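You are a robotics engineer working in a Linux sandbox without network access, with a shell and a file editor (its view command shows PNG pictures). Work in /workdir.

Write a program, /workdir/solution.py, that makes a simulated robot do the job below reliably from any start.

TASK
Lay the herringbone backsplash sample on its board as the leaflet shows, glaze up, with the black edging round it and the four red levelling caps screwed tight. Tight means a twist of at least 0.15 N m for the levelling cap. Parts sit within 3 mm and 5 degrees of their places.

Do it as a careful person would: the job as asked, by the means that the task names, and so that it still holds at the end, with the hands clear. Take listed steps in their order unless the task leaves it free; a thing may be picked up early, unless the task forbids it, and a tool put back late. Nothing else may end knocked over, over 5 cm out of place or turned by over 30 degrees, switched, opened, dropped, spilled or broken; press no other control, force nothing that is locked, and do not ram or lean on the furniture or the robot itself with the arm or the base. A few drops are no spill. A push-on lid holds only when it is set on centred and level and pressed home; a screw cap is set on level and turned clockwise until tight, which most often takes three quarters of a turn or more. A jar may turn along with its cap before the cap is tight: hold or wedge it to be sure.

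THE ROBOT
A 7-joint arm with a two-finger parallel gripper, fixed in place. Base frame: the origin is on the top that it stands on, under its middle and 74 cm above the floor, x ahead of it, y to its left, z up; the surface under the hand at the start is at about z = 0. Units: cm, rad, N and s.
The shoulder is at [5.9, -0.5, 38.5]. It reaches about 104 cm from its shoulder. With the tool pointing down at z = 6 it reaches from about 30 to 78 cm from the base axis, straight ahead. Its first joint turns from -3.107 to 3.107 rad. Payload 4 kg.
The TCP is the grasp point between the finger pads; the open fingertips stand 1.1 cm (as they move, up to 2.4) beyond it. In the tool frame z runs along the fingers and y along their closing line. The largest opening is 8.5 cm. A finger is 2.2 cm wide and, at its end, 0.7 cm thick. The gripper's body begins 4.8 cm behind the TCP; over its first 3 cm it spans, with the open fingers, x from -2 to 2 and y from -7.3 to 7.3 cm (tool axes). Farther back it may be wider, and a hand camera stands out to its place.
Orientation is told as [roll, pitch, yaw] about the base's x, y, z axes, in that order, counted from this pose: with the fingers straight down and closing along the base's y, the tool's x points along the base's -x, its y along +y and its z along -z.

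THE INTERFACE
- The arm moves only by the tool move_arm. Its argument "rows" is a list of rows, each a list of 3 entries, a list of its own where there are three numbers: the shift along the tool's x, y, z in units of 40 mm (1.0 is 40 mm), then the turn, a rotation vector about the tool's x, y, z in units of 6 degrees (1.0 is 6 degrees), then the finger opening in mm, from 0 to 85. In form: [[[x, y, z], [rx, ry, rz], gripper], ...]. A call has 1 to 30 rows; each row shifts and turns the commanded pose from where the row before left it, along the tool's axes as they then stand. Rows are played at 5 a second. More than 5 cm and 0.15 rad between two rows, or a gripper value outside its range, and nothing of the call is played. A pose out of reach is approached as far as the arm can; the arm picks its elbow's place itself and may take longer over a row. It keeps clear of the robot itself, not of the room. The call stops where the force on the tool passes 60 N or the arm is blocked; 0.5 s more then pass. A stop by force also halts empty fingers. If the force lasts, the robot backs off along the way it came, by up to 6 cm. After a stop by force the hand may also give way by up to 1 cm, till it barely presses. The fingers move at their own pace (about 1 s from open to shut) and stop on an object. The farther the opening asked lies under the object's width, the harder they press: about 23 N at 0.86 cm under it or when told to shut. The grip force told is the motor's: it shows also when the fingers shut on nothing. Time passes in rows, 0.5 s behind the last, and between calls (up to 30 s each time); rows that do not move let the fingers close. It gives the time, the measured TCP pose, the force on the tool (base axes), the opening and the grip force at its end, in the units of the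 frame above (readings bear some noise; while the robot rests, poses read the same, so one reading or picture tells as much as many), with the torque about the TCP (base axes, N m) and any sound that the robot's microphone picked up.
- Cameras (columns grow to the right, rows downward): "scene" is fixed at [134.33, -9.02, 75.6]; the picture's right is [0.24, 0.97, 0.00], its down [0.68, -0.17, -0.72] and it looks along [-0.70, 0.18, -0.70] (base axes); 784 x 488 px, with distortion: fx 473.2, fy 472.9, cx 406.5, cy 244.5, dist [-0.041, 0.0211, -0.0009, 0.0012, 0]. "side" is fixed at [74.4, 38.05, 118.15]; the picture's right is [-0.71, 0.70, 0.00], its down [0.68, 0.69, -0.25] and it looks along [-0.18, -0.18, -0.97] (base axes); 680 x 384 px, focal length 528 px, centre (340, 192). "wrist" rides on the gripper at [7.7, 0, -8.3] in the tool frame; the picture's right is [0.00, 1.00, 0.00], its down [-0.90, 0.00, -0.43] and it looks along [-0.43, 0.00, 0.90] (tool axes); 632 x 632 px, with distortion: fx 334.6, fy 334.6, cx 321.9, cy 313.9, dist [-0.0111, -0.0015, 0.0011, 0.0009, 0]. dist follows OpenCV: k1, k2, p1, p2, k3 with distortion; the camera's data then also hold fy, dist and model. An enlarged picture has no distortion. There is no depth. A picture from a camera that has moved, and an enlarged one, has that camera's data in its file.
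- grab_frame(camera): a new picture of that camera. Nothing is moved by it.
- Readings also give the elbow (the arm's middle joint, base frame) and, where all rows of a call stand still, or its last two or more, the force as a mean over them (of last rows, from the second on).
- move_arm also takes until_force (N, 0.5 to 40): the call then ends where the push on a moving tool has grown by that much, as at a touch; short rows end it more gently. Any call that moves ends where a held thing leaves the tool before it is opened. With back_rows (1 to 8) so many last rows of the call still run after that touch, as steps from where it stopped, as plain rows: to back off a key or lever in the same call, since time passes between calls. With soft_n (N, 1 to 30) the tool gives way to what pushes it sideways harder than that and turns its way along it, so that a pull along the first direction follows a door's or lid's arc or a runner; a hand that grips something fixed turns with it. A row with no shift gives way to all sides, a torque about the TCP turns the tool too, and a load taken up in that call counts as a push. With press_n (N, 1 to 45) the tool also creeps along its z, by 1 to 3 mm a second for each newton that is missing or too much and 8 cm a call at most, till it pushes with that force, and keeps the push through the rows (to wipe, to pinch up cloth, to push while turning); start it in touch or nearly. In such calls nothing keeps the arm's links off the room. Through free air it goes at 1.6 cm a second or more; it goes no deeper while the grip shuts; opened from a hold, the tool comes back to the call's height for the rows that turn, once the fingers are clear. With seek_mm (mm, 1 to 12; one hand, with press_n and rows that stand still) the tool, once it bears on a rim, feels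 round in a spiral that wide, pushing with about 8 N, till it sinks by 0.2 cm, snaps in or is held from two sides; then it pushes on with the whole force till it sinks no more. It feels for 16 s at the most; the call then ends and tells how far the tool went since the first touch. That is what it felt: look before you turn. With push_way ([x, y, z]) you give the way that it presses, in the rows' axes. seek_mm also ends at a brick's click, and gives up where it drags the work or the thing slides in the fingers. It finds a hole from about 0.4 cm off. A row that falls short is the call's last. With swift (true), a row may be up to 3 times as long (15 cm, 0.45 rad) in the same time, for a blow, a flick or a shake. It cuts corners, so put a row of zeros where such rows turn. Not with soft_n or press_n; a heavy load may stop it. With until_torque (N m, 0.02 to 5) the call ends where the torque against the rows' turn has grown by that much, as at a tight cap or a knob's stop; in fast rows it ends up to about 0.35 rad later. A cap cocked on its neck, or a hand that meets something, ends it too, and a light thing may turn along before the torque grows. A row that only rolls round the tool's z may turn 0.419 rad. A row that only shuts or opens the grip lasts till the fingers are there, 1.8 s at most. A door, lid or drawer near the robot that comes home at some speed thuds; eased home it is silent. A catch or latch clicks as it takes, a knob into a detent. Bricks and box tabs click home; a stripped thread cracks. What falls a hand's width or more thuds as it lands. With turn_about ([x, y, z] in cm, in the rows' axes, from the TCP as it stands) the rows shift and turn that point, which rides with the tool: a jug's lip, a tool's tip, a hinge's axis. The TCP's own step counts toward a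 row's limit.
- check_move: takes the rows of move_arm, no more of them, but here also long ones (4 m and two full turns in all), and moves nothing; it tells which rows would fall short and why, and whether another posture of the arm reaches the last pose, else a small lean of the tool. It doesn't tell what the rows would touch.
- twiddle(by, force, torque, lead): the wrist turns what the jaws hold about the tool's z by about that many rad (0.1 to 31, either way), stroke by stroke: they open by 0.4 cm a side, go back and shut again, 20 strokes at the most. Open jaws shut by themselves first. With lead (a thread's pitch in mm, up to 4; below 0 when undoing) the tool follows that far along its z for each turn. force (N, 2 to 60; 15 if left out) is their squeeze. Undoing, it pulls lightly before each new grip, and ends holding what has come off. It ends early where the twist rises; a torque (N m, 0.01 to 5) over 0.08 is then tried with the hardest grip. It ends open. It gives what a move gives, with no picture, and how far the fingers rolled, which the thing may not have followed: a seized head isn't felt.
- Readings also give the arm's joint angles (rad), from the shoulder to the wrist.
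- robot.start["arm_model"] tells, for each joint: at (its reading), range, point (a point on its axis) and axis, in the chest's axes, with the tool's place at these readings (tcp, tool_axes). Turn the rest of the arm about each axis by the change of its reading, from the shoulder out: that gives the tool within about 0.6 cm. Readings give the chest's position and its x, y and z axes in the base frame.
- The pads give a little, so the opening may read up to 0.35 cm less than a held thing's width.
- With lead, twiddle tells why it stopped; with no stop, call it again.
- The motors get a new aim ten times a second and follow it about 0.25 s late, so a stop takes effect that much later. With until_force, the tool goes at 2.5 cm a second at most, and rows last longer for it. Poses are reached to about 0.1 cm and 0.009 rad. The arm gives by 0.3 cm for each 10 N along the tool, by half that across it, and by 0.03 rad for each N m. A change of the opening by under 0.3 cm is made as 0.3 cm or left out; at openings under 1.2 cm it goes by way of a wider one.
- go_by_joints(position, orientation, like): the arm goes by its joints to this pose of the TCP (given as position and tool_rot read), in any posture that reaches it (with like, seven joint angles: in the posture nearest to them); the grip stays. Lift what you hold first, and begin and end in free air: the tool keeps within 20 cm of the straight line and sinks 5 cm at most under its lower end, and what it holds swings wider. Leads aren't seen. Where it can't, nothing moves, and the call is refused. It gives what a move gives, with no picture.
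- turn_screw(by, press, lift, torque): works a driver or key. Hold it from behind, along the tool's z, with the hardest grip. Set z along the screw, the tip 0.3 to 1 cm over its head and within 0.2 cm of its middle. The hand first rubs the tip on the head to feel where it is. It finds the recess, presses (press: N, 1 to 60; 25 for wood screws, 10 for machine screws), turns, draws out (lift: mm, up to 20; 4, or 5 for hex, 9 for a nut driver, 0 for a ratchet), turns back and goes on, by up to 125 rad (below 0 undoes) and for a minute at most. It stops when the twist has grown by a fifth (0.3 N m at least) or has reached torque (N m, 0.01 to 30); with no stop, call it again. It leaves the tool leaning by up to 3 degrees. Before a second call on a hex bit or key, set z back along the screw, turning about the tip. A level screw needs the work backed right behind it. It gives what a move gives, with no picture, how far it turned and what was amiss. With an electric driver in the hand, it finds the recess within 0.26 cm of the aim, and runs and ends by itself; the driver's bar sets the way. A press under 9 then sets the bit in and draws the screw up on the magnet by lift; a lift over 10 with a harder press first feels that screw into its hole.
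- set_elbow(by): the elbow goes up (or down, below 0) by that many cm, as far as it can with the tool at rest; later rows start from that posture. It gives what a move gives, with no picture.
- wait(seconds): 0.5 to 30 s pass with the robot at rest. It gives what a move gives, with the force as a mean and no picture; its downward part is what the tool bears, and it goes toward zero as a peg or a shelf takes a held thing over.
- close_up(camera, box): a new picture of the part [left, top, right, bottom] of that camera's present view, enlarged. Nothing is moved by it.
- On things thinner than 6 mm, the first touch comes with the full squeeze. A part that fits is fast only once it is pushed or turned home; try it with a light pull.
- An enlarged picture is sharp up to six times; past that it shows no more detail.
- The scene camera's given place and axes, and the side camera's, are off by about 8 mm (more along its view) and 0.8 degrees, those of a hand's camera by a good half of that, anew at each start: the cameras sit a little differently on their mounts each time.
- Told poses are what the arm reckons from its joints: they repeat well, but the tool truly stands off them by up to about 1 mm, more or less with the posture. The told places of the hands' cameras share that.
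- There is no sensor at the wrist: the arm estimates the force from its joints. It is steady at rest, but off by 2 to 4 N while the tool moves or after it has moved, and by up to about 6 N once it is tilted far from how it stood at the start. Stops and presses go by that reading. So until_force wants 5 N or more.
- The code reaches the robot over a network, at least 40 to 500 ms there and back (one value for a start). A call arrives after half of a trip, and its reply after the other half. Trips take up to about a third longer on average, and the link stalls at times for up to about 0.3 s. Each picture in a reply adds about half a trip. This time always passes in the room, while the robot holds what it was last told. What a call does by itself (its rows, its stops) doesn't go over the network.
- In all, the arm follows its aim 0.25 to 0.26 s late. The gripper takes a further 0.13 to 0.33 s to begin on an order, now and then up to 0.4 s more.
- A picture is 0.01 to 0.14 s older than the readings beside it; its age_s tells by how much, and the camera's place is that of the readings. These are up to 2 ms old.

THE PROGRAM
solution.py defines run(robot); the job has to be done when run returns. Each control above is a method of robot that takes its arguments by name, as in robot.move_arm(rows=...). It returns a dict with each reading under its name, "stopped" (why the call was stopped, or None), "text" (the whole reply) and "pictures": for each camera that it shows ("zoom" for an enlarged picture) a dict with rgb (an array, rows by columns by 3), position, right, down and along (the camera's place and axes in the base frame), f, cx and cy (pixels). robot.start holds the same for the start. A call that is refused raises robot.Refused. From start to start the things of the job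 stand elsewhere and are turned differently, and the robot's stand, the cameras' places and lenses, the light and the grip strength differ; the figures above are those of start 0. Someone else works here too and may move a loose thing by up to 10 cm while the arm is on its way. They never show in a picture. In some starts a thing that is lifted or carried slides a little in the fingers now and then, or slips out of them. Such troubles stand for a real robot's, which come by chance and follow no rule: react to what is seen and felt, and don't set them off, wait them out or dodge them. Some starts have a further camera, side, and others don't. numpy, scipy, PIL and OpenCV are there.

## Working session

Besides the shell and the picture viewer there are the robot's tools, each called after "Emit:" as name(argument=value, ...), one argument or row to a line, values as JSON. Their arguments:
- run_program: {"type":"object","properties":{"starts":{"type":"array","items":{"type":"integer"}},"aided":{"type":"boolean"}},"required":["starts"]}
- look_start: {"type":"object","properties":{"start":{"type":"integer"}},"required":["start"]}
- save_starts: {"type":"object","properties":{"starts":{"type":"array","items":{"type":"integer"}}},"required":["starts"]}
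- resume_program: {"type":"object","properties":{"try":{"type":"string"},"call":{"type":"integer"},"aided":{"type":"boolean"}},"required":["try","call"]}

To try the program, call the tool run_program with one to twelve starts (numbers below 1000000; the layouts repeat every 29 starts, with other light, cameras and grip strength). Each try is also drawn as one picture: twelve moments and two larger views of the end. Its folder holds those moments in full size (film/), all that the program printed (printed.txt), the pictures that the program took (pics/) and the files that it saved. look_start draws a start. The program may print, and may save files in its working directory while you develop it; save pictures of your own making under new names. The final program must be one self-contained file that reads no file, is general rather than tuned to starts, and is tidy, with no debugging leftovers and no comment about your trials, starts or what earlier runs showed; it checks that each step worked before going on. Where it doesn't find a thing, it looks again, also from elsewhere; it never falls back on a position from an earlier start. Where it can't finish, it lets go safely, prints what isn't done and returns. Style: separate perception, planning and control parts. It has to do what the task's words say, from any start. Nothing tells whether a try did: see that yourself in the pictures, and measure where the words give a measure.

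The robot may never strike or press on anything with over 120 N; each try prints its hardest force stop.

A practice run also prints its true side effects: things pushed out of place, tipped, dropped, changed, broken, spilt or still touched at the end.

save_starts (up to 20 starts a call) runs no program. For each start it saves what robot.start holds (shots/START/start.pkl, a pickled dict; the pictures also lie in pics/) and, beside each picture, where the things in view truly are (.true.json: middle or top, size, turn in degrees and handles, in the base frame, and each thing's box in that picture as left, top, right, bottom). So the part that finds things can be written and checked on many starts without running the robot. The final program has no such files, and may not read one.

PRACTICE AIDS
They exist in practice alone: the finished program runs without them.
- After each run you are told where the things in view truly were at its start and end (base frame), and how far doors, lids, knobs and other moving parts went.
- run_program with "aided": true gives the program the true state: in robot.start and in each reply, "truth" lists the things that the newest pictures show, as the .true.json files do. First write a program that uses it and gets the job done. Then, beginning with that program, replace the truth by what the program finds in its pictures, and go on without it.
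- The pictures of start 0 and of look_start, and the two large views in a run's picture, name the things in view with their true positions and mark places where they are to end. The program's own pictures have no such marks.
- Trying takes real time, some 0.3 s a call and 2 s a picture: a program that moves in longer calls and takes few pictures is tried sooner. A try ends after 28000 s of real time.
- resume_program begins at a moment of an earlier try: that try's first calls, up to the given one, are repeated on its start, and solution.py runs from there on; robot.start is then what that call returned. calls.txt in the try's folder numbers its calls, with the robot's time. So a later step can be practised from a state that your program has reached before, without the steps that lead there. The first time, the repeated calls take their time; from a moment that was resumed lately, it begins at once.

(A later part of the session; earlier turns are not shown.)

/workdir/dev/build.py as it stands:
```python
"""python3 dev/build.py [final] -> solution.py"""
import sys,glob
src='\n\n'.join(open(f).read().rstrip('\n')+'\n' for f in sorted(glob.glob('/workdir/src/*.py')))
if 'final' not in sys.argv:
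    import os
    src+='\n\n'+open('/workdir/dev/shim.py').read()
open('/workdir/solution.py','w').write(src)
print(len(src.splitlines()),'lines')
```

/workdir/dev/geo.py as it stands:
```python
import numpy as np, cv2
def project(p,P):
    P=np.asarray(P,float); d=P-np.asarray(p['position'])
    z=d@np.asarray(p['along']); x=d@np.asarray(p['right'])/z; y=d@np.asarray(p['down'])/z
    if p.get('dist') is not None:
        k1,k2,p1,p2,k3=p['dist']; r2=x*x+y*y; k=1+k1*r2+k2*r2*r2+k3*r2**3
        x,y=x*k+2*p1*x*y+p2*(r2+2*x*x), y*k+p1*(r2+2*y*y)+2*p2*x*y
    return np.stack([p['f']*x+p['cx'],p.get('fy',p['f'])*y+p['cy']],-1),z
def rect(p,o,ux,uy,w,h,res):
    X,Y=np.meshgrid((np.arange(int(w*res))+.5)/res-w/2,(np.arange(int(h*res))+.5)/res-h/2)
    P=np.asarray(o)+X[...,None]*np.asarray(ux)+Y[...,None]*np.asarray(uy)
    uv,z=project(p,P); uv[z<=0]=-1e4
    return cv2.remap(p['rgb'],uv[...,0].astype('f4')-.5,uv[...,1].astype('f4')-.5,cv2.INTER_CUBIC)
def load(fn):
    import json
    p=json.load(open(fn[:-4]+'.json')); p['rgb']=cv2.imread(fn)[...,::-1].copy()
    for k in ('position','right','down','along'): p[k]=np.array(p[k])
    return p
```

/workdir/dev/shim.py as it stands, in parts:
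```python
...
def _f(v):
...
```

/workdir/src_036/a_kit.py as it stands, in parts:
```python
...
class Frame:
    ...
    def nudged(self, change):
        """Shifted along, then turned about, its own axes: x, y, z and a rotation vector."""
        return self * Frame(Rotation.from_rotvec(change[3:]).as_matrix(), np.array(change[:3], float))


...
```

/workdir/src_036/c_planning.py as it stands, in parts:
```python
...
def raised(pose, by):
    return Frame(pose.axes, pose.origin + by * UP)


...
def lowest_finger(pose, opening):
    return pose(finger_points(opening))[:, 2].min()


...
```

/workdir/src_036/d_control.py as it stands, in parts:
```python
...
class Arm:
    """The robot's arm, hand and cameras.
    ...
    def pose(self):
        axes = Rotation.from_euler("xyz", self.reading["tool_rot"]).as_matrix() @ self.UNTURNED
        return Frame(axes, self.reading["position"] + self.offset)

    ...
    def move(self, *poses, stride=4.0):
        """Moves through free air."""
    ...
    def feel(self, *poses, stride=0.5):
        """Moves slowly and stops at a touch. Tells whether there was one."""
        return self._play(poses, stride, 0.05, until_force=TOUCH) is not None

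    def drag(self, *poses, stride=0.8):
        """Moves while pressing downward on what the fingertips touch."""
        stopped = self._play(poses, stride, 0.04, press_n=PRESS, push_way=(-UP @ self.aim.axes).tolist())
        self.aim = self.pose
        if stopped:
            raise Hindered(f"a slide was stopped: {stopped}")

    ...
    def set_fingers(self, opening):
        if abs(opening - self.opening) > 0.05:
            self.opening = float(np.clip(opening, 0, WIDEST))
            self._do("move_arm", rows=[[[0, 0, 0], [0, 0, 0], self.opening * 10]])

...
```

View /workdir/dev/o.png

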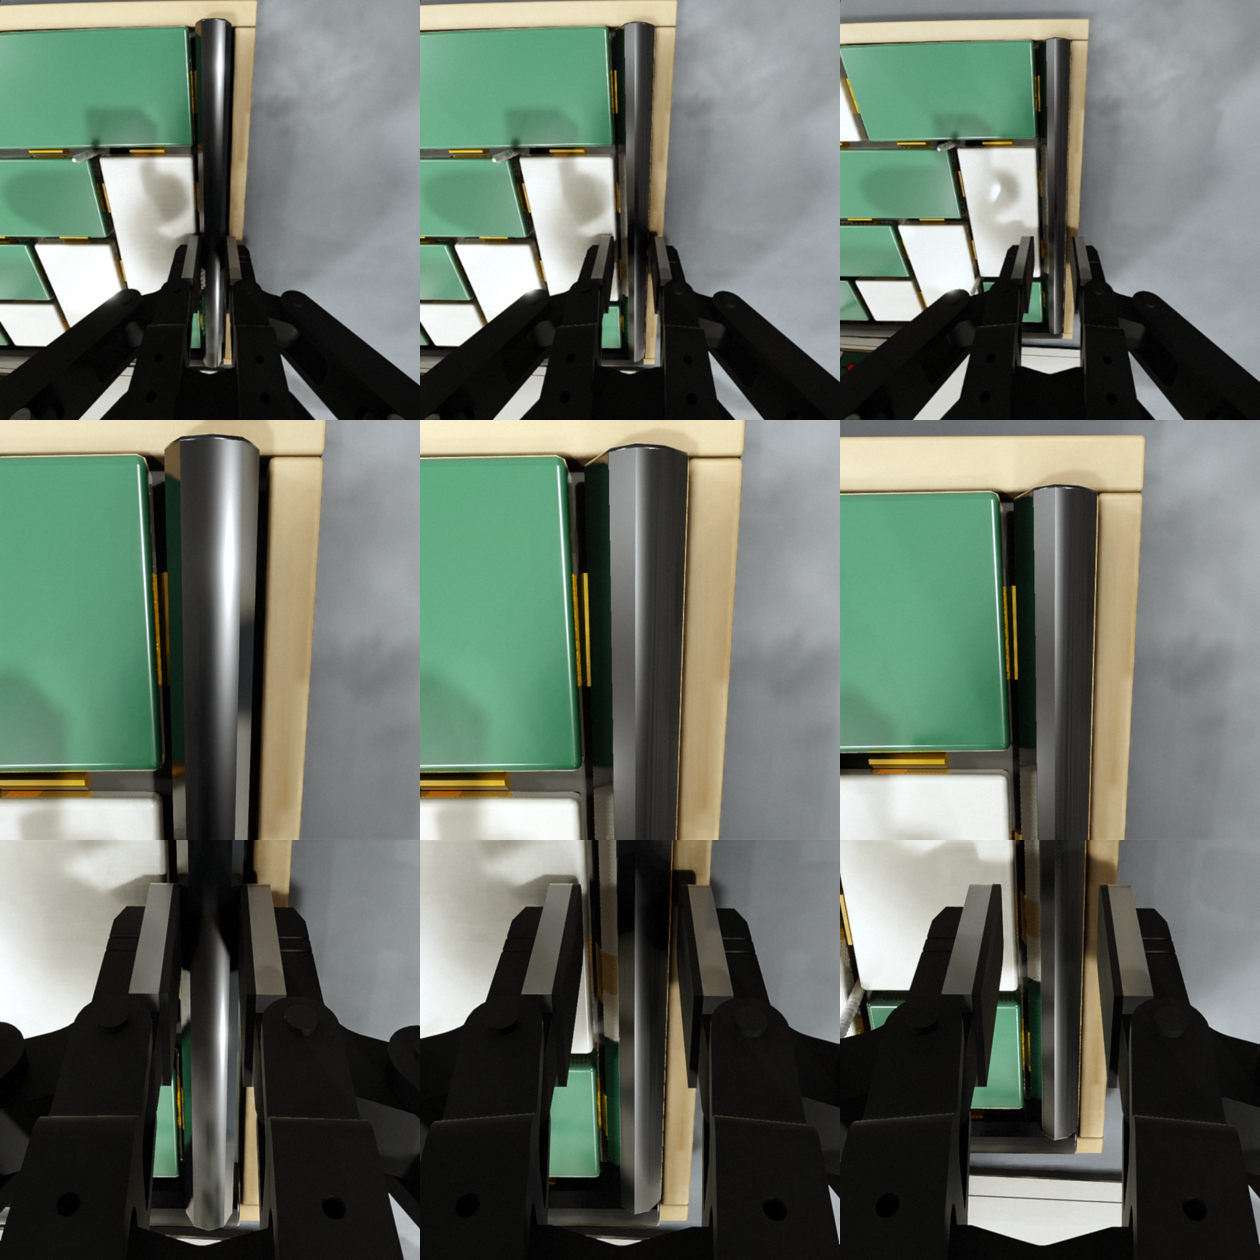

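```bash
cd /workdir && cat > dev/extra.py <<'E'
# dev only: experiment at the release of an edging
import json as _js
class _Proxy:
    def __init__(s,r,start): s._r=r; s.start=start
    def __getattr__(s,k): return getattr(s._r,k)
def _tr(robot,arm,tag):
    g=robot.grab_frame(camera='wrist'); tr=g['truth']; tr=tr['things'] if isinstance(tr,dict) else tr
    for t in tr:
        if 'short' in t['name'] and np.linalg.norm(np.array(t['centre'][:2])-arm.pose.origin[:2])<12: print(tag,{k:v for k,v in t.items() if k not in('box','name')},'F',arm.reading['contact_force'],'w',arm.width)
def run(robot):
    g=robot.grab_frame(camera='wrist')
    arm=Arm(_Proxy(robot,{**robot.start,'pictures':g['pictures']})); arm.opening=0.0
    p0=arm.aim; print(_f(p0),'tips',lowest_finger(p0,1.4))
    _tr(robot,arm,'held')
    arm.set_fingers(2.2); _tr(robot,arm,'open')
    arm.move(raised(p0,3)); arm.set_fingers(0)
    def touch(dy,along=0):
        p=p0.nudged([along,dy,0,0,0,0]); arm.move(raised(p,2)); arm.feel(raised(p,1.4),raised(p,-1),stride=0.3)
        z=lowest_finger(arm.pose,0); print('touch',dy,along,'%.3f'%z,arm.reading['contact_force']); return z
    touch(-2.5); arm.move(raised(arm.aim,2))
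    touch(0.1,7); _tr(robot,arm,'touched'); arm.move(raised(arm.aim,2))
    touch(0.1,0); _tr(robot,arm,'touched')
    for i in range(3):
        arm.drag(arm.aim.nudged([0,-0.2,0,0,0,0])); print('%.3f'%lowest_finger(arm.pose,0)); _tr(robot,arm,'drag')
    arm.move(raised(arm.aim,3)); _tr(robot,arm,'end')
E
python3 dev/build.py
```

```text
2426 lines
```

Emit:
resume_program(
  try="036_start2901",
  call=398,
  aided=true,
)

```text
start 2901: the program ran to its end; ended at 767 s after 25 calls; force stops 0; side effects: none; picture: runs/038_start2901/film.png
truly, at the start (base frame, cm): tile sample board middle [55.8, 21.4, 2.1], turned 139.0 degrees; white half tile middle [28.9, 65.1, 0.5], turned 120.0 degrees; white tile middle [83.5, 16.3, 0.5], turned -143.0 degrees; white tile middle [97.7, 2.1, 0.5], turned 47.0 degrees; white tile middle [77.4, 7.4, 0.5], turned 134.0 degrees; white tile middle [86.0, -1.4, 0.5], turned 136.0 degrees; white half tile middle [46.1, 42.1, 0.5], turned 140.0 degrees; green tile middle [71.5, -0.3, 0.5], turned 120.0 degrees; green half tile middle [40.0, 35.7, 0.5], turned 126.0 degrees; green tile middle [83.0, -11.2, 0.5], turned 120.0 degrees; green tile middle [61.6, -14.9, 0.5], turned -98.0 degrees; green half tile middle [32.8, 31.2, 0.5], turned 105.0 degrees; green tile middle [71.4, -24.1, 0.5], turned -84.0 degrees; short black edging middle [26.4, 40.9, 0.8], turned 140.0 degrees; short black edging middle [29.8, 50.8, 0.8], turned 135.0 degrees; long black edging middle [26.7, 54.0, 0.8], turned 135.0 degrees
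truly, at the end (base frame, cm): tile sample board middle [55.8, 21.4, 2.1], turned 139.0 degrees; white half tile middle [51.1, 16.0, 2.1], turned 139.0 degrees; white tile middle [56.9, 14.4, 2.1], turned -131.0 degrees; white tile middle [48.3, 29.2, 2.1], turned 49.0 degrees; white tile middle [64.5, 15.0, 2.1], turned -131.0 degrees; white tile middle [55.9, 29.7, 2.1], turned -131.0 degrees; white half tile middle [61.8, 28.2, 2.1], turned 138.0 degrees; green tile middle [67.9, 22.8, 2.1], turned 139.0 degrees; green half tile middle [53.6, 35.4, 2.1], turned 138.0 degrees; green tile middle [45.0, 21.3, 2.1], turned 139.0 degrees; green tile middle [52.6, 21.8, 2.1], turned -41.0 degrees; green half tile middle [59.2, 8.9, 2.1], turned 139.0 degrees; green tile middle [60.2, 22.4, 2.1], turned -41.0 degrees; short black edging middle [67.2, 12.5, 2.3], turned -45.0 degrees; short black edging middle [29.8, 50.8, 0.8], turned 135.0 degrees; long black edging middle [48.6, 13.3, 2.4], turned 49.0 degrees
<66.81 12.48 5.10 h0.85 p-0.01 r0.00> tips 2.669371857455587
held {'centre': [67.0, 12.6, 3.0], 'size': [1.4, 21.5, 1.5], 'yaw': 138.0, 'tilt': 0, 'foot_top_z': [2.2, 3.8]} F [0.4, 0.4, 2.5] w 1.4
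open {'centre': [67.1, 12.4, 2.3], 'size': [1.4, 21.5, 1.5], 'yaw': -45.0, 'tilt': 90, 'foot_top_z': [1.6, 3.0]} F [0.2, 0.4, 2.0] w 2.2
touch -2.5 0 2.465 [0.9, -1.5, 3.8]
touch 0.1 7 2.836 [0.7, -0.3, 0.3]
touched {'centre': [67.2, 12.4, 2.3], 'size': [1.4, 21.5, 1.5], 'yaw': -26.0, 'tilt': 90, 'foot_top_z': [1.6, 3.0]} F [0.7, -0.3, 0.3] w 0.0
touch 0.1 0 2.855 [0.5, 0.6, 2.2]
touched {'centre': [67.2, 12.4, 2.3], 'size': [1.4, 21.5, 1.5], 'yaw': -39.0, 'tilt': 90, 'foot_top_z': [1.6, 3.0]} F [0.5, 0.6, 2.2] w 0.0
2.860
drag {'centre': [67.2, 12.5, 2.3], 'size': [1.4, 21.5, 1.5], 'yaw': 139.0, 'tilt': 90, 'foot_top_z': [1.6, 3.0]} F [1.3, -0.9, 4.2] w 0.0
2.851
drag {'centre': [67.2, 12.5, 2.3], 'size': [1.4, 21.5, 1.5], 'yaw': 139.0, 'tilt': 90, 'foot_top_z': [1.6, 3.0]} F [3.2, -0.3, 4.4] w 0.0
2.859
drag {'centre': [67.2, 12.5, 2.3], 'size': [1.4, 21.5, 1.5], 'yaw': 139.0, 'tilt': 90, 'foot_top_z': [1.6, 3.0]} F [3.1, -1.4, 5.8] w 0.0
end {'centre': [67.2, 12.5, 2.3], 'size': [1.4, 21.5, 1.5], 'yaw': -45.0, 'tilt': 90, 'foot_top_z': [1.6, 3.0]} F [0.0, 0.4, 1.3] w 0.0
```

```bash
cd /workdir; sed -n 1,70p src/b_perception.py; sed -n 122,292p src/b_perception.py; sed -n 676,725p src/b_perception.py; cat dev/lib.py
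```

```text
# ======================================================================================================
# Perception
# ======================================================================================================

class View:
    """A picture, the camera that took it, and the pixels that are hidden by things near the camera."""

    def __init__(self, picture):
        self.rgb = np.asarray(picture["rgb"], np.float32)
        left, _, right = np.linalg.svd(np.column_stack([picture[k] for k in ("right", "down", "along")]))
        self.told = self.camera = Frame(left @ right, np.array(picture["position"], float))
        self.focal = np.array([picture["f"], picture.get("fy", picture["f"])])
        self.middle = np.array([picture["cx"], picture["cy"]]) - 0.5
        self.distortion = np.array(picture.get("dist", np.zeros(5)), float)
        self.open = np.full(self.rgb.shape[:2], 255, np.uint8)
        self.tool = None

    def project(self, points, camera=None):
        """Pixels and depths of points in the base frame."""
        x, y, depth = np.moveaxis((camera or self.camera).local(points), -1, 0)
        x, y = x / np.maximum(depth, 0.3), y / np.maximum(depth, 0.3)
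        k1, k2, p1, p2, k3 = self.distortion
        r2 = np.minimum(x * x + y * y, 2.5)
        gain = 1 + r2 * (k1 + r2 * (k2 + r2 * k3))
        cx, cy = np.clip(x, -1.5, 1.5), np.clip(y, -1.5, 1.5)
        bent = np.stack([x * gain + 2 * p1 * cx * cy + p2 * (r2 + 2 * cx * cx),
                         y * gain + p1 * (r2 + 2 * cy * cy) + 2 * p2 * cx * cy], axis=-1)
        return bent * self.focal + self.middle, depth

    def sample(self, points, blur=0.0):
        """The colours at points in the base frame, and whether each is in sight."""
        points = np.asarray(points, float)
        pixels, depth = self.project(points.reshape(len(points), -1, 3))
        pixels = np.where(depth[..., None] > 0.3, np.clip(pixels, -9, 9999), -9).astype(np.float32)
        rgb = cv2.GaussianBlur(self.rgb, (0, 0), blur) if blur > 0.3 else self.rgb
        colours = cv2.remap(rgb, pixels, None, cv2.INTER_LINEAR, borderMode=cv2.BORDER_REPLICATE)
        seen = cv2.remap(self.open, pixels, None, cv2.INTER_LINEAR) == 255
        return colours.reshape(points.shape), seen.reshape(points.shape[:-1])

    def without(self, *solids):
        """This view with the convex solids, given by their corners, masked out."""
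        view = copy.copy(self)
        view.open = self.open.copy()
        for corners in solids:
            local = self.camera.local(corners)
            near, far = local[local[:, 2] < 0.5], local[local[:, 2] >= 0.5]
            cuts = [a + (b - a) * (0.5 - a[2]) / (b[2] - a[2]) for a in near for b in far]
            if len(far):
                pixels = self.project(self.camera(np.vstack([far, *cuts])))[0]
                cv2.fillConvexPoly(view.open, cv2.convexHull(np.clip(pixels, -3e4, 3e4).astype(np.int32)), 0)
        return view


def hand_solids(opening):
    """The parts of the hand that the wrist camera sees, in the tool's frame, with a margin."""
    half, tip = opening / 2, fingertip(opening)
    solids = [box_corners((-3.9, 3.0), (-4.2, 4.2), (-9.0, -6.5))]
    for side in (-1, 1):
        pad = box_corners((-1.3, 1.3), (side * (half - 0.15), side * (half + 1.0)), (tip + 0.2, tip - 4.0))
        knuckle = box_corners((-1.7, 1.7), (side * (half - 0.2), side * (half + 3.2)), (tip - 3.6,))
        root = box_corners((-2.2, 2.2), (side * 0.6, side * 7.6), (-7.0,))
        solids += [pad, np.vstack([knuckle, root])]
    return solids


def shades(rgb):
    """Lightness, greenness and yellowness, as logarithms so that differences ignore the exposure."""
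    r, g, b = np.moveaxis(np.log(rgb + 12), -1, 0)
    return np.stack([(r + g + b) / 3, g - r, (r + g) / 2 - b], axis=-1)


# ------------------------------------------------------------------------------------------ outlines

def edge_strength(colour, step):
    """How much an RGB step from inside to outside looks like the edge of a thing of that colour."""
    r, g, b = np.moveaxis(step, -1, 0)
    light = (r + g + b) / 3
    if colour == "white":
        return np.maximum(-light, 0.3 * light)
    if colour == "green":
        return 1.5 * np.maximum(r - g, 0) + 0.4 * np.abs(light)
    if colour == "red":
        return np.maximum(g - r, 0)
    if colour == "black":
        return np.maximum(light, 0)
    return np.maximum(b - r, 0) + 0.5 * np.maximum(-light, 0)


def side_pieces(start, end, normal, count):
    """A straight edge as `count` pieces of sample points, each with its outward normal."""
    share = (np.arange(count)[:, None] + np.linspace(0.1, 0.9, 7)) / count
    points = np.asarray(start, float) + share[..., None] * np.subtract(end, start)
    return [(piece, np.array(normal, float)) for piece in points]


def box_outline(kind, eye, held=False):
    """An edging's contour or a tile's top face, for an eye given in the part's frame.

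    On a held tile, the edge that stands out toward the eye is the one where its glaze ends.
    """
    half, pieces = np.array([kind.length, kind.width]) / 2, []
    foot = 0.05 if kind.shape == "edging" else GLAZE_FOOT if held else kind.height - 0.07
    for axis, sign in itertools.product((0, 1), (-1, 1)):
        normal, along = np.eye(3)[axis] * sign, np.eye(3)[1 - axis]
        shoulder = EDGING_SHOULDER if kind.shape == "edging" and axis == 1 else kind.height - 0.07
        middle = normal * half[axis] + UP * (foot if eye @ normal > half[axis] else shoulder)
        span = along * (half[1 - axis] - 0.35)
        count = int(np.clip(round(half[1 - axis] * 1.2), 2, 8))
        pieces += side_pieces(middle - span, middle + span, normal, count)
    return pieces


def cap_outline(eye):
    """The contour of a cap: its flange where the body leaves it free, and the far rim of its top."""
    def off_axis(point, height):
        return np.linalg.norm((eye + (point - eye) * (height - eye[2]) / (point[2] - eye[2]))[:2])

    pieces, body, flange = [], CAP.grip_width / 2 - 0.03, CAP.width / 2
    for angle in np.linspace(0, 2 * np.pi, 24, endpoint=False):
        normal = direction(angle)
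        arc = np.array([direction(angle + a) for a in np.linspace(-0.1, 0.1, 7)])
        low = arc * flange + UP * (0.03 if eye @ normal > flange else CAP_FLANGE)
        if min(off_axis(low[3], z) for z in np.linspace(0.7, CAP.height, 8)) > body + 0.1:
            pieces.append((low, normal))
        top = arc * body + UP * CAP.height
        if eye @ normal < body and off_axis(top[3], CAP_FLANGE) > flange + 0.15:
            pieces.append((top, normal))
    return pieces


def rim_outline(eye):
    """Of each strip of the board's rim, the upper edge that is turned away from the eye."""
    middle, pieces = np.array([*RIM_MIDDLE, RIM_TOP - 0.03]), []
    for axis, sign in itertools.product((0, 1), (-1, 1)):
        outward, along = np.eye(3)[axis] * sign, np.eye(3)[1 - axis] * RIM_INSIDE[1 - axis]
        beyond = (eye - middle) @ outward - RIM_INSIDE[axis] - RIM_WIDTH / 2
        edge = middle + outward * (RIM_INSIDE[axis] + (RIM_WIDTH if beyond < 0 else 0))
        if abs(beyond) < 1.3 * (eye[2] - RIM_TOP):
            pieces += side_pieces(edge - along, edge + along, outward * (1 if beyond < 0 else -1), 10)
    return pieces


@dataclass
class Fit:
    frame: Frame
    support: float  # the share of the outline in sight that was found where the frame puts it
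    sighted: float  # the share of the outline in sight


def fit_outline(view, pieces, colour, frame, spread, searched=(0, 1, 5)):
    """Moves a frame till the outline lies on the picture's edges.

    `spread` tells how far each of its six freedoms may be off. Those in `searched` are tried out on a
    grid first; a robust least-squares fit of all of them follows.
    """
    if len(pieces) < 4:
        return Fit(frame, 0.0, 0.0)
    points, normals = (np.array(part) for part in zip(*pieces))
    spread, change = np.array(spread, float), np.zeros(6)
    for searching in (True, False):
        now = frame.nudged(change)
        world, outward, middles = now(points), normals @ now.axes.T, points.mean(axis=1)
        pixels = view.project(now(middles))[0]
        across = (view.project(world[:, -1])[0] - view.project(world[:, 0])[0])[:, ::-1] * [1, -1]
        per_cm = ((view.project(now(middles) + 0.02 * outward)[0] - pixels) * across).sum(axis=1) / 0.02
        across /= np.where(np.abs(per_cm) < 1e-6, 1e-6, per_cm)[:, None]
        slopes = np.stack([((view.project(frame.nudged(change + 1e-3 * unit)(middles))[0] - pixels)
                            * across).sum(axis=1) / 1e-3 for unit in np.eye(6)], axis=1)
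        slopes = np.clip(slopes, -25, 25)
        grain = float(np.clip(np.median(np.linalg.norm(across, axis=1)), 0.04, 0.3))
        step, reach = grain / 2, 0.2 + 4 * grain
        if searching:
            reach += np.percentile(np.abs(slopes[:, searched]) @ spread[list(searched)], 90)
        offsets = np.arange(-round(reach / step), round(reach / step) + 1) * step
        colours, seen = view.sample(world[:, None] + offsets[None, :, None, None] * outward[:, None, None])
        profile, seen = colours.mean(axis=2), seen.all(axis=2)
        rise = sum(np.roll(profile, -k, axis=1) - np.roll(profile, k, axis=1) for k in (1, 2, 3)) / 3
        strength = edge_strength(colour, rise) / (profile.mean(axis=(1, 2))[:, None] + 30)
        seen = cv2.erode(seen.astype(np.uint8), np.ones((1, 7)), borderValue=0) > 0
        strength = (strength * seen).astype(np.float32)
        rows, window, start = np.arange(len(points)), 0.06 + 1.5 * grain, np.zeros(6)
        if searching:
            start, coarseness = search_grid(strength, step, slopes, spread, searched)
            window += coarseness
        expected = slopes @ start
        nearby = np.abs(offsets - expected[:, None]) <= window
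        peak = np.clip(np.argmax(strength * nearby, axis=1), 1, len(offsets) - 2)
        before, at, after = (strength[rows, peak + k] for k in (-1, 0, 1))
        found = offsets[peak] + step * np.clip((after - before) / (2 * (2 * at - before - after) + 1e-6), -1, 1)
        sighted = (seen | ~nearby).all(axis=1) & nearby.any(axis=1)
        usable = sighted & (at > 0.035) & (at >= np.maximum(before, after))
        noise, move = 0.02 + 0.5 * grain, start
        for _ in range(8):
            weights = usable / (noise ** 2 + (found - slopes @ move) ** 2)
            prior = 1 / np.maximum(spread, 1e-5) ** 2
            move = np.linalg.solve(slopes.T * weights @ slopes + np.diag(prior),
                                   slopes.T * weights @ found - prior * change)
        change = change + move
    agreeing = usable & (np.abs(found - slopes @ move) < 0.05 + grain)
    return Fit(frame.nudged(change), agreeing.sum() / max(sighted.sum(), 4), sighted.mean())


def search_grid(strength, step, slopes, spread, searched):
    """The change of the searched freedoms that puts most of an outline on edges, and the grid's pitch."""
    sway = np.percentile(np.abs(slopes), 90, axis=0) * spread
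    pitch = max(2 * step, sway[list(searched)].max() / 12)
    axes = [np.linspace(-1, 1, 2 * int(np.ceil(sway[i] / pitch)) + 1) * spread[i] if i in searched else [0.0]
            for i in range(6)]
    grid = np.stack(np.meshgrid(*axes), axis=-1).reshape(-1, 6)
    votes = cv2.dilate(strength / (strength + 0.2), np.ones((1, int(1.5 * pitch / step) | 1)))
    index = np.clip(np.rint(grid @ slopes.T / step).astype(int) + votes.shape[1] // 2, 0, votes.shape[1] - 1)
    score = votes[np.arange(len(votes)), index].mean(axis=1)
    score -= 0.01 * np.linalg.norm(grid / np.maximum(spread, 1e-5), axis=1)
    return grid[np.argmax(score)], pitch


def fit_part(view, kind, frame, spread, searched=(0, 1, 5)):
    eye = frame.local(view.camera.origin)
    pieces = cap_outline(eye) if kind is CAP else box_outline(kind, eye)
    return fit_outline(view, pieces, kind.colour, frame, spread, searched)


def fit_resting(view, kind, frame, slack):
    """Fits a part that lies level, up to `slack` from the frame."""
    turn = 0.0 if kind is CAP else min(0.12, 2 * slack / kind.length)
    return fit_part(view, kind, frame, (slack, slack, 0, 0, 0, turn))


def fit_board(view, board, slack):
    pieces = rim_outline(board.local(view.camera.origin))
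    return fit_outline(view, pieces, "wood", board, (slack, slack, 0, 0, 0, slack / 25))


def board_is_at(view, board):
    """Whether what a view shows of the rim is where the frame puts it."""
    fit = fit_board(view, board, 0.5)
    shift = np.linalg.norm(fit.frame.origin - board.origin)
    return fit.sighted < 0.12 or (fit.support > 0.45 and shift < 0.25)


# --------------------------------------------------------------------------------------------- parts


def spacer_pixels(view, board):
    """The middles of the yellow patches on the bare board."""
    bed, seen = view.sample(board(SPACERS + [1.5, 1.5, BED - SPACER_HEIGHT]))
    if seen.sum() < 4:
        return np.zeros((0, 2))
    r, g, b = np.moveaxis((view.rgb + 3) / (np.median(bed[seen], axis=0) + 3), -1, 0)
    yellow = ((r - b) > 0.4 * (r + b)) & (g > 0.55 * r) & (r > 0.2)
    count, labels, stats, middles = cv2.connectedComponentsWithStats(yellow.astype(np.uint8))
    cut = set(labels[cv2.erode(view.open, np.ones((5, 5)), borderValue=0) == 0])
    scale = view.focal[0] / view.camera.origin[2]
    return np.array([middles[i] for i in range(1, count)
                     if i not in cut and 0.15 < stats[i, cv2.CC_STAT_AREA] / scale ** 2 < 3]).reshape(-1, 2)


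def calibrate(views, board):
    """The wrist camera's mounting error and the board's frame, from the spacers in several views.

    Also gives the number of spacers that agree with the result.
    """
    def residuals(values, pairs):
        frame = board * Frame.level(values[6], values[7], 0, values[8])
        misses = [values[:6] / [0.5, 0.5, 0.5, 0.01, 0.01, 0.01] * 0.02]
        for view, (spacers, pixels) in zip(views, pairs):
            drawn, depth = view.project(frame(spacers), view.told.nudged(values[:6]))
            misses.append(((drawn - pixels) * depth[:, None] / view.focal * np.minimum(1, 20 / depth[:, None])).ravel())
        return np.concatenate(misses)

    def match(values, tolerance):
        frame, pairs = board * Frame.level(values[6], values[7], 0, values[8]), []
        for view, pixels in zip(views, patches):
            drawn, depth = view.project(frame(SPACERS), view.told.nudged(values[:6]))
            pixels = np.vstack([pixels, [[1e5, 1e5]]])
            gaps = np.linalg.norm(drawn[:, None] - pixels, axis=2) * depth[:, None] / view.focal[0]
            near = gaps.min(axis=1) < tolerance
            pairs.append((SPACERS[near], pixels[gaps.argmin(axis=1)[near]]))
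        return pairs

    def solve(values):
        for tolerance, noise in ((1.9, 0.2), (0.8, 0.05), (0.25, 0.03)):
            pairs = match(values, tolerance)
            values = least_squares(residuals, values, args=(pairs,), loss="soft_l1", f_scale=noise).x
        return sum(len(spacers) for spacers, _ in match(values, 0.1)), values

    patches = [spacer_pixels(view, board) for view in views]
    guesses = [np.zeros(9)] + [1.8 * sign * np.eye(9)[index] for index in (2, 6, 7) for sign in (-1, 1)]
    agreeing, values = max(map(solve, guesses), key=lambda result: result[0])
    return values[:6], board * Frame.level(values[6], values[7], 0, values[8]), agreeing

import glob,sys,time
sys.path.insert(0,'/workdir/dev')
for _f in sorted(glob.glob('/workdir/src/*.py')): exec(compile(open(_f).read(),_f,'exec'))
import geo,truth
NAMES={'white tile':WHITE,'green tile':GREEN,'white half tile':WHITE_HALF,'green half tile':GREEN_HALF,'long black edging':LONG_EDGING,'short black edging':SHORT_EDGING}
def true_parts(s):
    out=[]
    for t in truth.things(s%29):
        if t['name'] in NAMES: out.append(Part(NAMES[t['name']],Frame.level(*t['centre'][:2],0,np.radians(t['yaw']))))
    return out
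def true_board(s):
    t=[t for t in truth.things(s%29) if 'board' in t['name']][0]
    return Frame.level(*t['centre'][:2],0,np.radians(t['yaw']))*Frame.level(*-RIM_MIDDLE)
def hand_view(p,opening=8.5):
    v=View(p)
    mount=Frame(np.column_stack([[0,1,0],[-.9029,0,-.4298],[-.4298,0,.9029]]),np.array([7.7,0,-8.35]))
    v.tool=v.told*mount.inverse()
    return v.without(*[v.tool(s) for s in hand_solids(opening)])
def fs(f): return '(%.2f %.2f %.2f | %.1f)'%(*f.origin,np.degrees(f.angle))
import pickle,re,os
def run_views(run):
    """n -> View (calibrated, hand masked) for the wrist pictures of a run"""
    d=f'/workdir/runs/{run}'; st=sorted(glob.glob(d+'/stock*.pkl')); err=pickle.load(open(st[0],'rb'))['error'] if st else np.zeros(6)
    calls=[(int(m[1]),float(m[2])) for m in re.finditer(r'#(\d+) pic wrist w([\d.]+)',open(d+'/log.txt').read())]
    files=[f for f in sorted(glob.glob(d+'/pics/*_wrist.png'),key=lambda f:int(os.path.basename(f).split('_')[0])) if not os.path.basename(f).startswith('000')]
    class Lazy(dict):
        def __missing__(self,n):
            i=[c[0] for c in calls].index(n); v=hand_view(geo.load(files[i]),calls[i][1]); v.camera=v.told.nudged(err); v.n=n; return v
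    L=Lazy(); L.ns=[c[0] for c in calls]; L.widths=dict(calls); assert len(files)==len(calls),(len(files),len(calls)); return L
def stock(run):
    s=pickle.load(open(sorted(glob.glob(f'/workdir/runs/{run}/stock*.pkl'),key=lambda f:int(re.findall(r'\d+',f)[-1]))[0],'rb'))
    K={k.name:k for k in (*TILES,LONG_EDGING,SHORT_EDGING,CAP)}
    return Frame(**s['board']),Frame(**s['leaflet']),[Part(K[n],Frame(**f)) for n,f in s['loose']],s
def draw_fit(view,kind,frame,size=300,pad=1.2):
    eye=frame.local(view.camera.origin); P=cap_outline(eye) if kind is CAP else box_outline(kind,eye)
    c=view.project(frame(part_corners(kind,pad)))[0]; lo,hi=c.min(0),c.max(0); z=size/(hi-lo).max()
    M=np.array([[z,0,-lo[0]*z],[0,z,-lo[1]*z]]); im=view.rgb*(0.6+0.4*(view.open[...,None]>0))
    im=cv2.warpAffine(im.astype(np.uint8)[...,::-1].copy(),M,(size,size),flags=cv2.INTER_CUBIC)
    for pts,_ in P:
        for u in view.project(frame(pts[[0,3,6]]))[0]: cv2.circle(im,tuple(np.rint((u-lo)*z).astype(int).tolist()),1,(255,0,255),-1)
    return im

def resumed_views(run,base):
    """n -> View for a resumed run (pictures aligned from the end)"""
    d=f'/workdir/runs/{run}'; err=stock(base)[3]['error']
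    calls=[(int(m[1]),float(m[2])) for m in re.finditer(r'#(\d+) pic wrist w([\d.]+)',open(d+'/log.txt').read())]
    files=sorted(glob.glob(d+'/pics/*_wrist.png'),key=lambda f:int(os.path.basename(f).split('_')[0]))
    out={}
    for (n,w),f in zip(calls[::-1],files[::-1]):
        v=hand_view(geo.load(f),w); v.camera=v.told.nudged(err); v.n=n; v.file=f; out[n]=v
    return out
```

```bash
cd /workdir && grep -n "> carry LAY short" -A42 runs/023_start2913/log.txt | head -75 | cut -c1-190
```

```text
(no output)
```

```bash
cd /workdir && n=$(grep -n "carry.*LAY short" runs/023_start2913/log.txt | head -1 | cut -d: -f1); sed -n "$n,+50p" runs/023_start2913/log.txt | cut -c1-200
```

```text
 > carry  LAY short edging(52.02 40.39 0.00|-0.1) hold<0.00 0.00 2.77 h0.00 p-0.00 r0.00> o2.8 -> (49.63 -10.77 1.60|-4.3) c0.8
  > pick  LAY short edging(52.02 40.39 0.00|-0.1) hold<0.00 0.00 2.77 h0.00 p-0.00 r0.00> o2.8 -> (49.63 -10.77 1.60|-4.3) c0.8
   #321 move_ t607 <52.00 40.41 7.84 h-0.00 p0.00 r-0.00> F[1.0, -0.3, -0.1] M0.00 w8.50 q3 0.09 q7 -0.66  
   #322 move_ t609 <51.98 40.38 7.83 h-0.00 p0.00 r-0.00> F[1.3, -0.1, -0.7] M-0.01 w2.81 q3 0.09 q7 -0.66  
   #323 move_ t612 <52.03 40.42 2.77 h-0.00 p0.00 r-0.00> F[1.1, 0.9, -1.1] M0.00 w2.81 q3 0.09 q7 -0.66  
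   #324 move_ t614 <52.05 40.43 2.82 h-0.00 p0.00 r-0.00> F[0.9, 0.8, -0.3] M-0.01 w1.40 q3 0.09 q7 -0.66  
  > hover  LAY short edging(52.02 40.39 0.00|-0.1) hold<0.00 0.00 2.77 h0.00 p-0.00 r0.00> o2.8 -> (49.63 -10.77 1.60|-4.3) c0.8
   #325 move_ t616 <52.01 40.35 7.91 h-0.00 p0.00 r-0.00> F[0.9, 0.0, -2.8] M-0.20 w1.40 q3 0.09 q7 -0.66  
   #326 move_ t620 <49.71 -10.76 8.00 h-0.07 p0.00 r0.00> F[-0.1, 1.7, -1.6] M0.04 w1.40 q3 -0.03 q7 0.13  
   #327 pic wrist w1.40
    = fit_board view327 (51.03 3.52 0.00|85.7) 0.500 -> Fit(51.07 3.51 0.00|85.8) s0.50/0.10 
   = board_is_at  -> True 
  > set_down  LAY short edging(52.02 40.39 0.00|-0.1) hold<0.00 0.00 2.77 h0.00 p-0.00 r0.00> o2.8 -> (49.63 -10.77 1.60|-4.3) c0.8
   #328 move_ t621 <49.65 -10.63 7.52 h-0.08 p-0.00 r-0.01> F[0.3, 0.3, -0.4] M0.12 w1.40 q3 -0.02 q7 0.12  
   #329 move_ t624 <49.70 -10.68 5.09 h-0.08 p-0.00 r-0.01> F[0.5, 0.0, 0.1] M0.11 w1.40 q3 -0.02 q7 0.12  
   #330 move_ t625 <49.71 -10.67 5.10 h-0.08 p-0.00 r-0.01> F[0.5, 0.0, 0.9] M0.11 w2.23 q3 -0.02 q7 0.12  
  > check  short edging(49.63 -10.77 1.60|-4.3) short edging at (-14.4, 0.2) on the board
   > touch  short edging(49.63 -10.77 1.60|-4.3) short edging at (-14.4, 0.2) on the board -0.330
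    #331 move_ t626 <49.71 -10.67 7.52 h-0.08 p-0.00 r-0.01> F[0.6, 0.3, -1.7] M-0.23 w2.23 q3 -0.02 q7 0.12  
    #332 move_ t628 <42.54 -10.18 7.57 h-0.08 p-0.00 r-0.00> F[2.5, 0.4, -0.6] M-0.16 w2.23 q3 -0.02 q7 0.14  
    #333 move_ t629 <42.58 -10.13 7.54 h-0.08 p-0.00 r-0.00> F[1.8, 0.6, 0.6] M-0.07 w0.00 q3 -0.02 q7 0.14  
    #334 move_ t632 <42.62 -10.11 5.77 h-0.08 p-0.00 r-0.00> F[1.1, 0.6, 2.3] M0.24 w0.00 q3 -0.02 q7 0.13 stopped in row 9: the force on the tool changed by as much as was asked; the commanded pose n
   = touch -> 0.277 
   > touch  short edging(49.63 -10.77 1.60|-4.3) short edging at (-14.4, 0.2) on the board 0.330
    #335 move_ t633 <42.60 -10.12 7.51 h-0.08 p-0.00 r-0.00> F[-0.8, -0.4, -1.3] M-0.26 w0.00 q3 -0.02 q7 0.14  
    #336 move_ t635 <56.73 -11.34 7.52 h-0.08 p-0.00 r-0.00> F[-0.3, 0.3, -1.0] M-0.15 w0.00 q3 -0.02 q7 0.11  
    #337 move_ t637 <56.69 -11.34 5.80 h-0.08 p-0.00 r-0.00> F[-0.4, 0.3, 1.1] M0.06 w0.00 q3 -0.02 q7 0.11 stopped in row 9: the force on the tool changed by as much as was asked; the commanded pose 
   = touch -> 0.307 
   > nudge  short edging(49.63 -10.77 1.60|-4.3) short edging at (-14.4, 0.2) on the board [9] 0.330
    > touch  short edging(49.63 -10.77 1.60|-4.3) short edging at (-14.4, 0.2) on the board 0.330
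     #338 move_ t638 <56.70 -11.32 7.49 h-0.08 p-0.00 r-0.00> F[1.2, 0.5, -1.0] M-0.22 w0.00 q3 -0.02 q7 0.11  
     #339 move_ t640 <56.66 -11.34 7.41 h-0.07 p0.00 r0.00> F[0.9, 0.3, -1.2] M-0.07 w0.00 q3 -0.03 q7 0.13  
     #340 move_ t642 <56.68 -11.31 5.80 h-0.07 p0.00 r0.00> F[-0.3, 0.7, 0.5] M0.10 w0.00 q3 -0.03 q7 0.12 stopped in row 9: the force on the tool changed by as much as was asked; the commanded pose n
    = touch -> 0.307 
    #341 move_ t643 <56.69 -11.29 5.78 h-0.07 p0.00 r0.00> F[-2.6, -1.5, 5.4] M0.10 w0.00 q3 -0.02 q7 0.12  
    #342 move_ t644 <56.64 -11.26 5.79 h-0.07 p0.01 r-0.00> F[1.1, -2.1, 3.4] M0.06 w0.00 q3 -0.02 q7 0.12  
    #343 move_ t645 <56.42 -11.31 5.77 h-0.07 p0.01 r0.00> F[3.7, 0.3, 6.6] M-0.07 w0.00 q3 -0.03 q7 0.13  
    #344 move_ t646 <56.15 -11.30 5.77 h-0.07 p0.01 r-0.00> F[4.5, -2.5, 5.9] M-0.08 w0.00 q3 -0.03 q7 0.12  
    #345 move_ t647 <55.76 -11.31 5.75 h-0.07 p0.01 r0.00> F[4.6, -0.1, 4.8] M-0.09 w0.00 q3 -0.03 q7 0.13  
    #346 move_ t648 <55.45 -11.26 5.76 h-0.07 p0.01 r-0.00> F[5.4, -2.1, 7.3] M-0.11 w0.00 q3 -0.03 q7 0.12  
    #347 move_ t649 <55.13 -11.15 5.76 h-0.07 p0.02 r-0.00> F[5.2, -2.9, 6.3] M-0.08 w0.00 q3 -0.03 q7 0.12  
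    #348 move_ t650 <54.83 -11.13 5.80 h-0.07 p0.02 r-0.00> F[6.2, -2.4, 8.3] M-0.02 w0.00 q3 -0.03 q7 0.12  
    #349 move_ t651 <54.43 -10.95 5.79 h-0.07 p0.01 r0.00> F[6.8, -1.5, 6.5] M-0.08 w0.00 q3 -0.03 q7 0.12  
    > follow_board 
     #350 move_ t652 <53.94 -10.88 6.98 h-0.07 p0.00 r0.01> F[0.2, 0.6, -2.6] M-0.31 w0.00 q3 -0.03 q7 0.13  
     #351 wait t654 <53.96 -10.88 6.96 h-0.07 p0.00 r0.01> F[0.3, 0.5, -2.8] M-0.31 w0.00 q3 -0.03 q7 0.13  
     #352 move_ t656 <51.37 3.66 20.15 h0.07 p-0.00 r-0.00> F[0.9, 0.3, -1.2] M0.00 w0.00 q3 -0.05 q7 -0.04  
     #353 move_ t658 <51.43 3.75 20.17 h0.07 p-0.00 r0.00> F[0.9, -0.1, -1.5] M0.01 w8.53 q3 -0.05 q7 -0.04  
     #354 pic wrist w8.53
     = fit_board view354 (51.03 3.52 0.00|85.7) 0.500 -> Fit(51.03 3.53 0.00|85.6) s1.00/0.85 
     = fit_board view354 (51.03 3.53 0.00|85.6) 0.200 -> Fit(51.03 3.53 0.00|85.6) s1.00/0.85 
```

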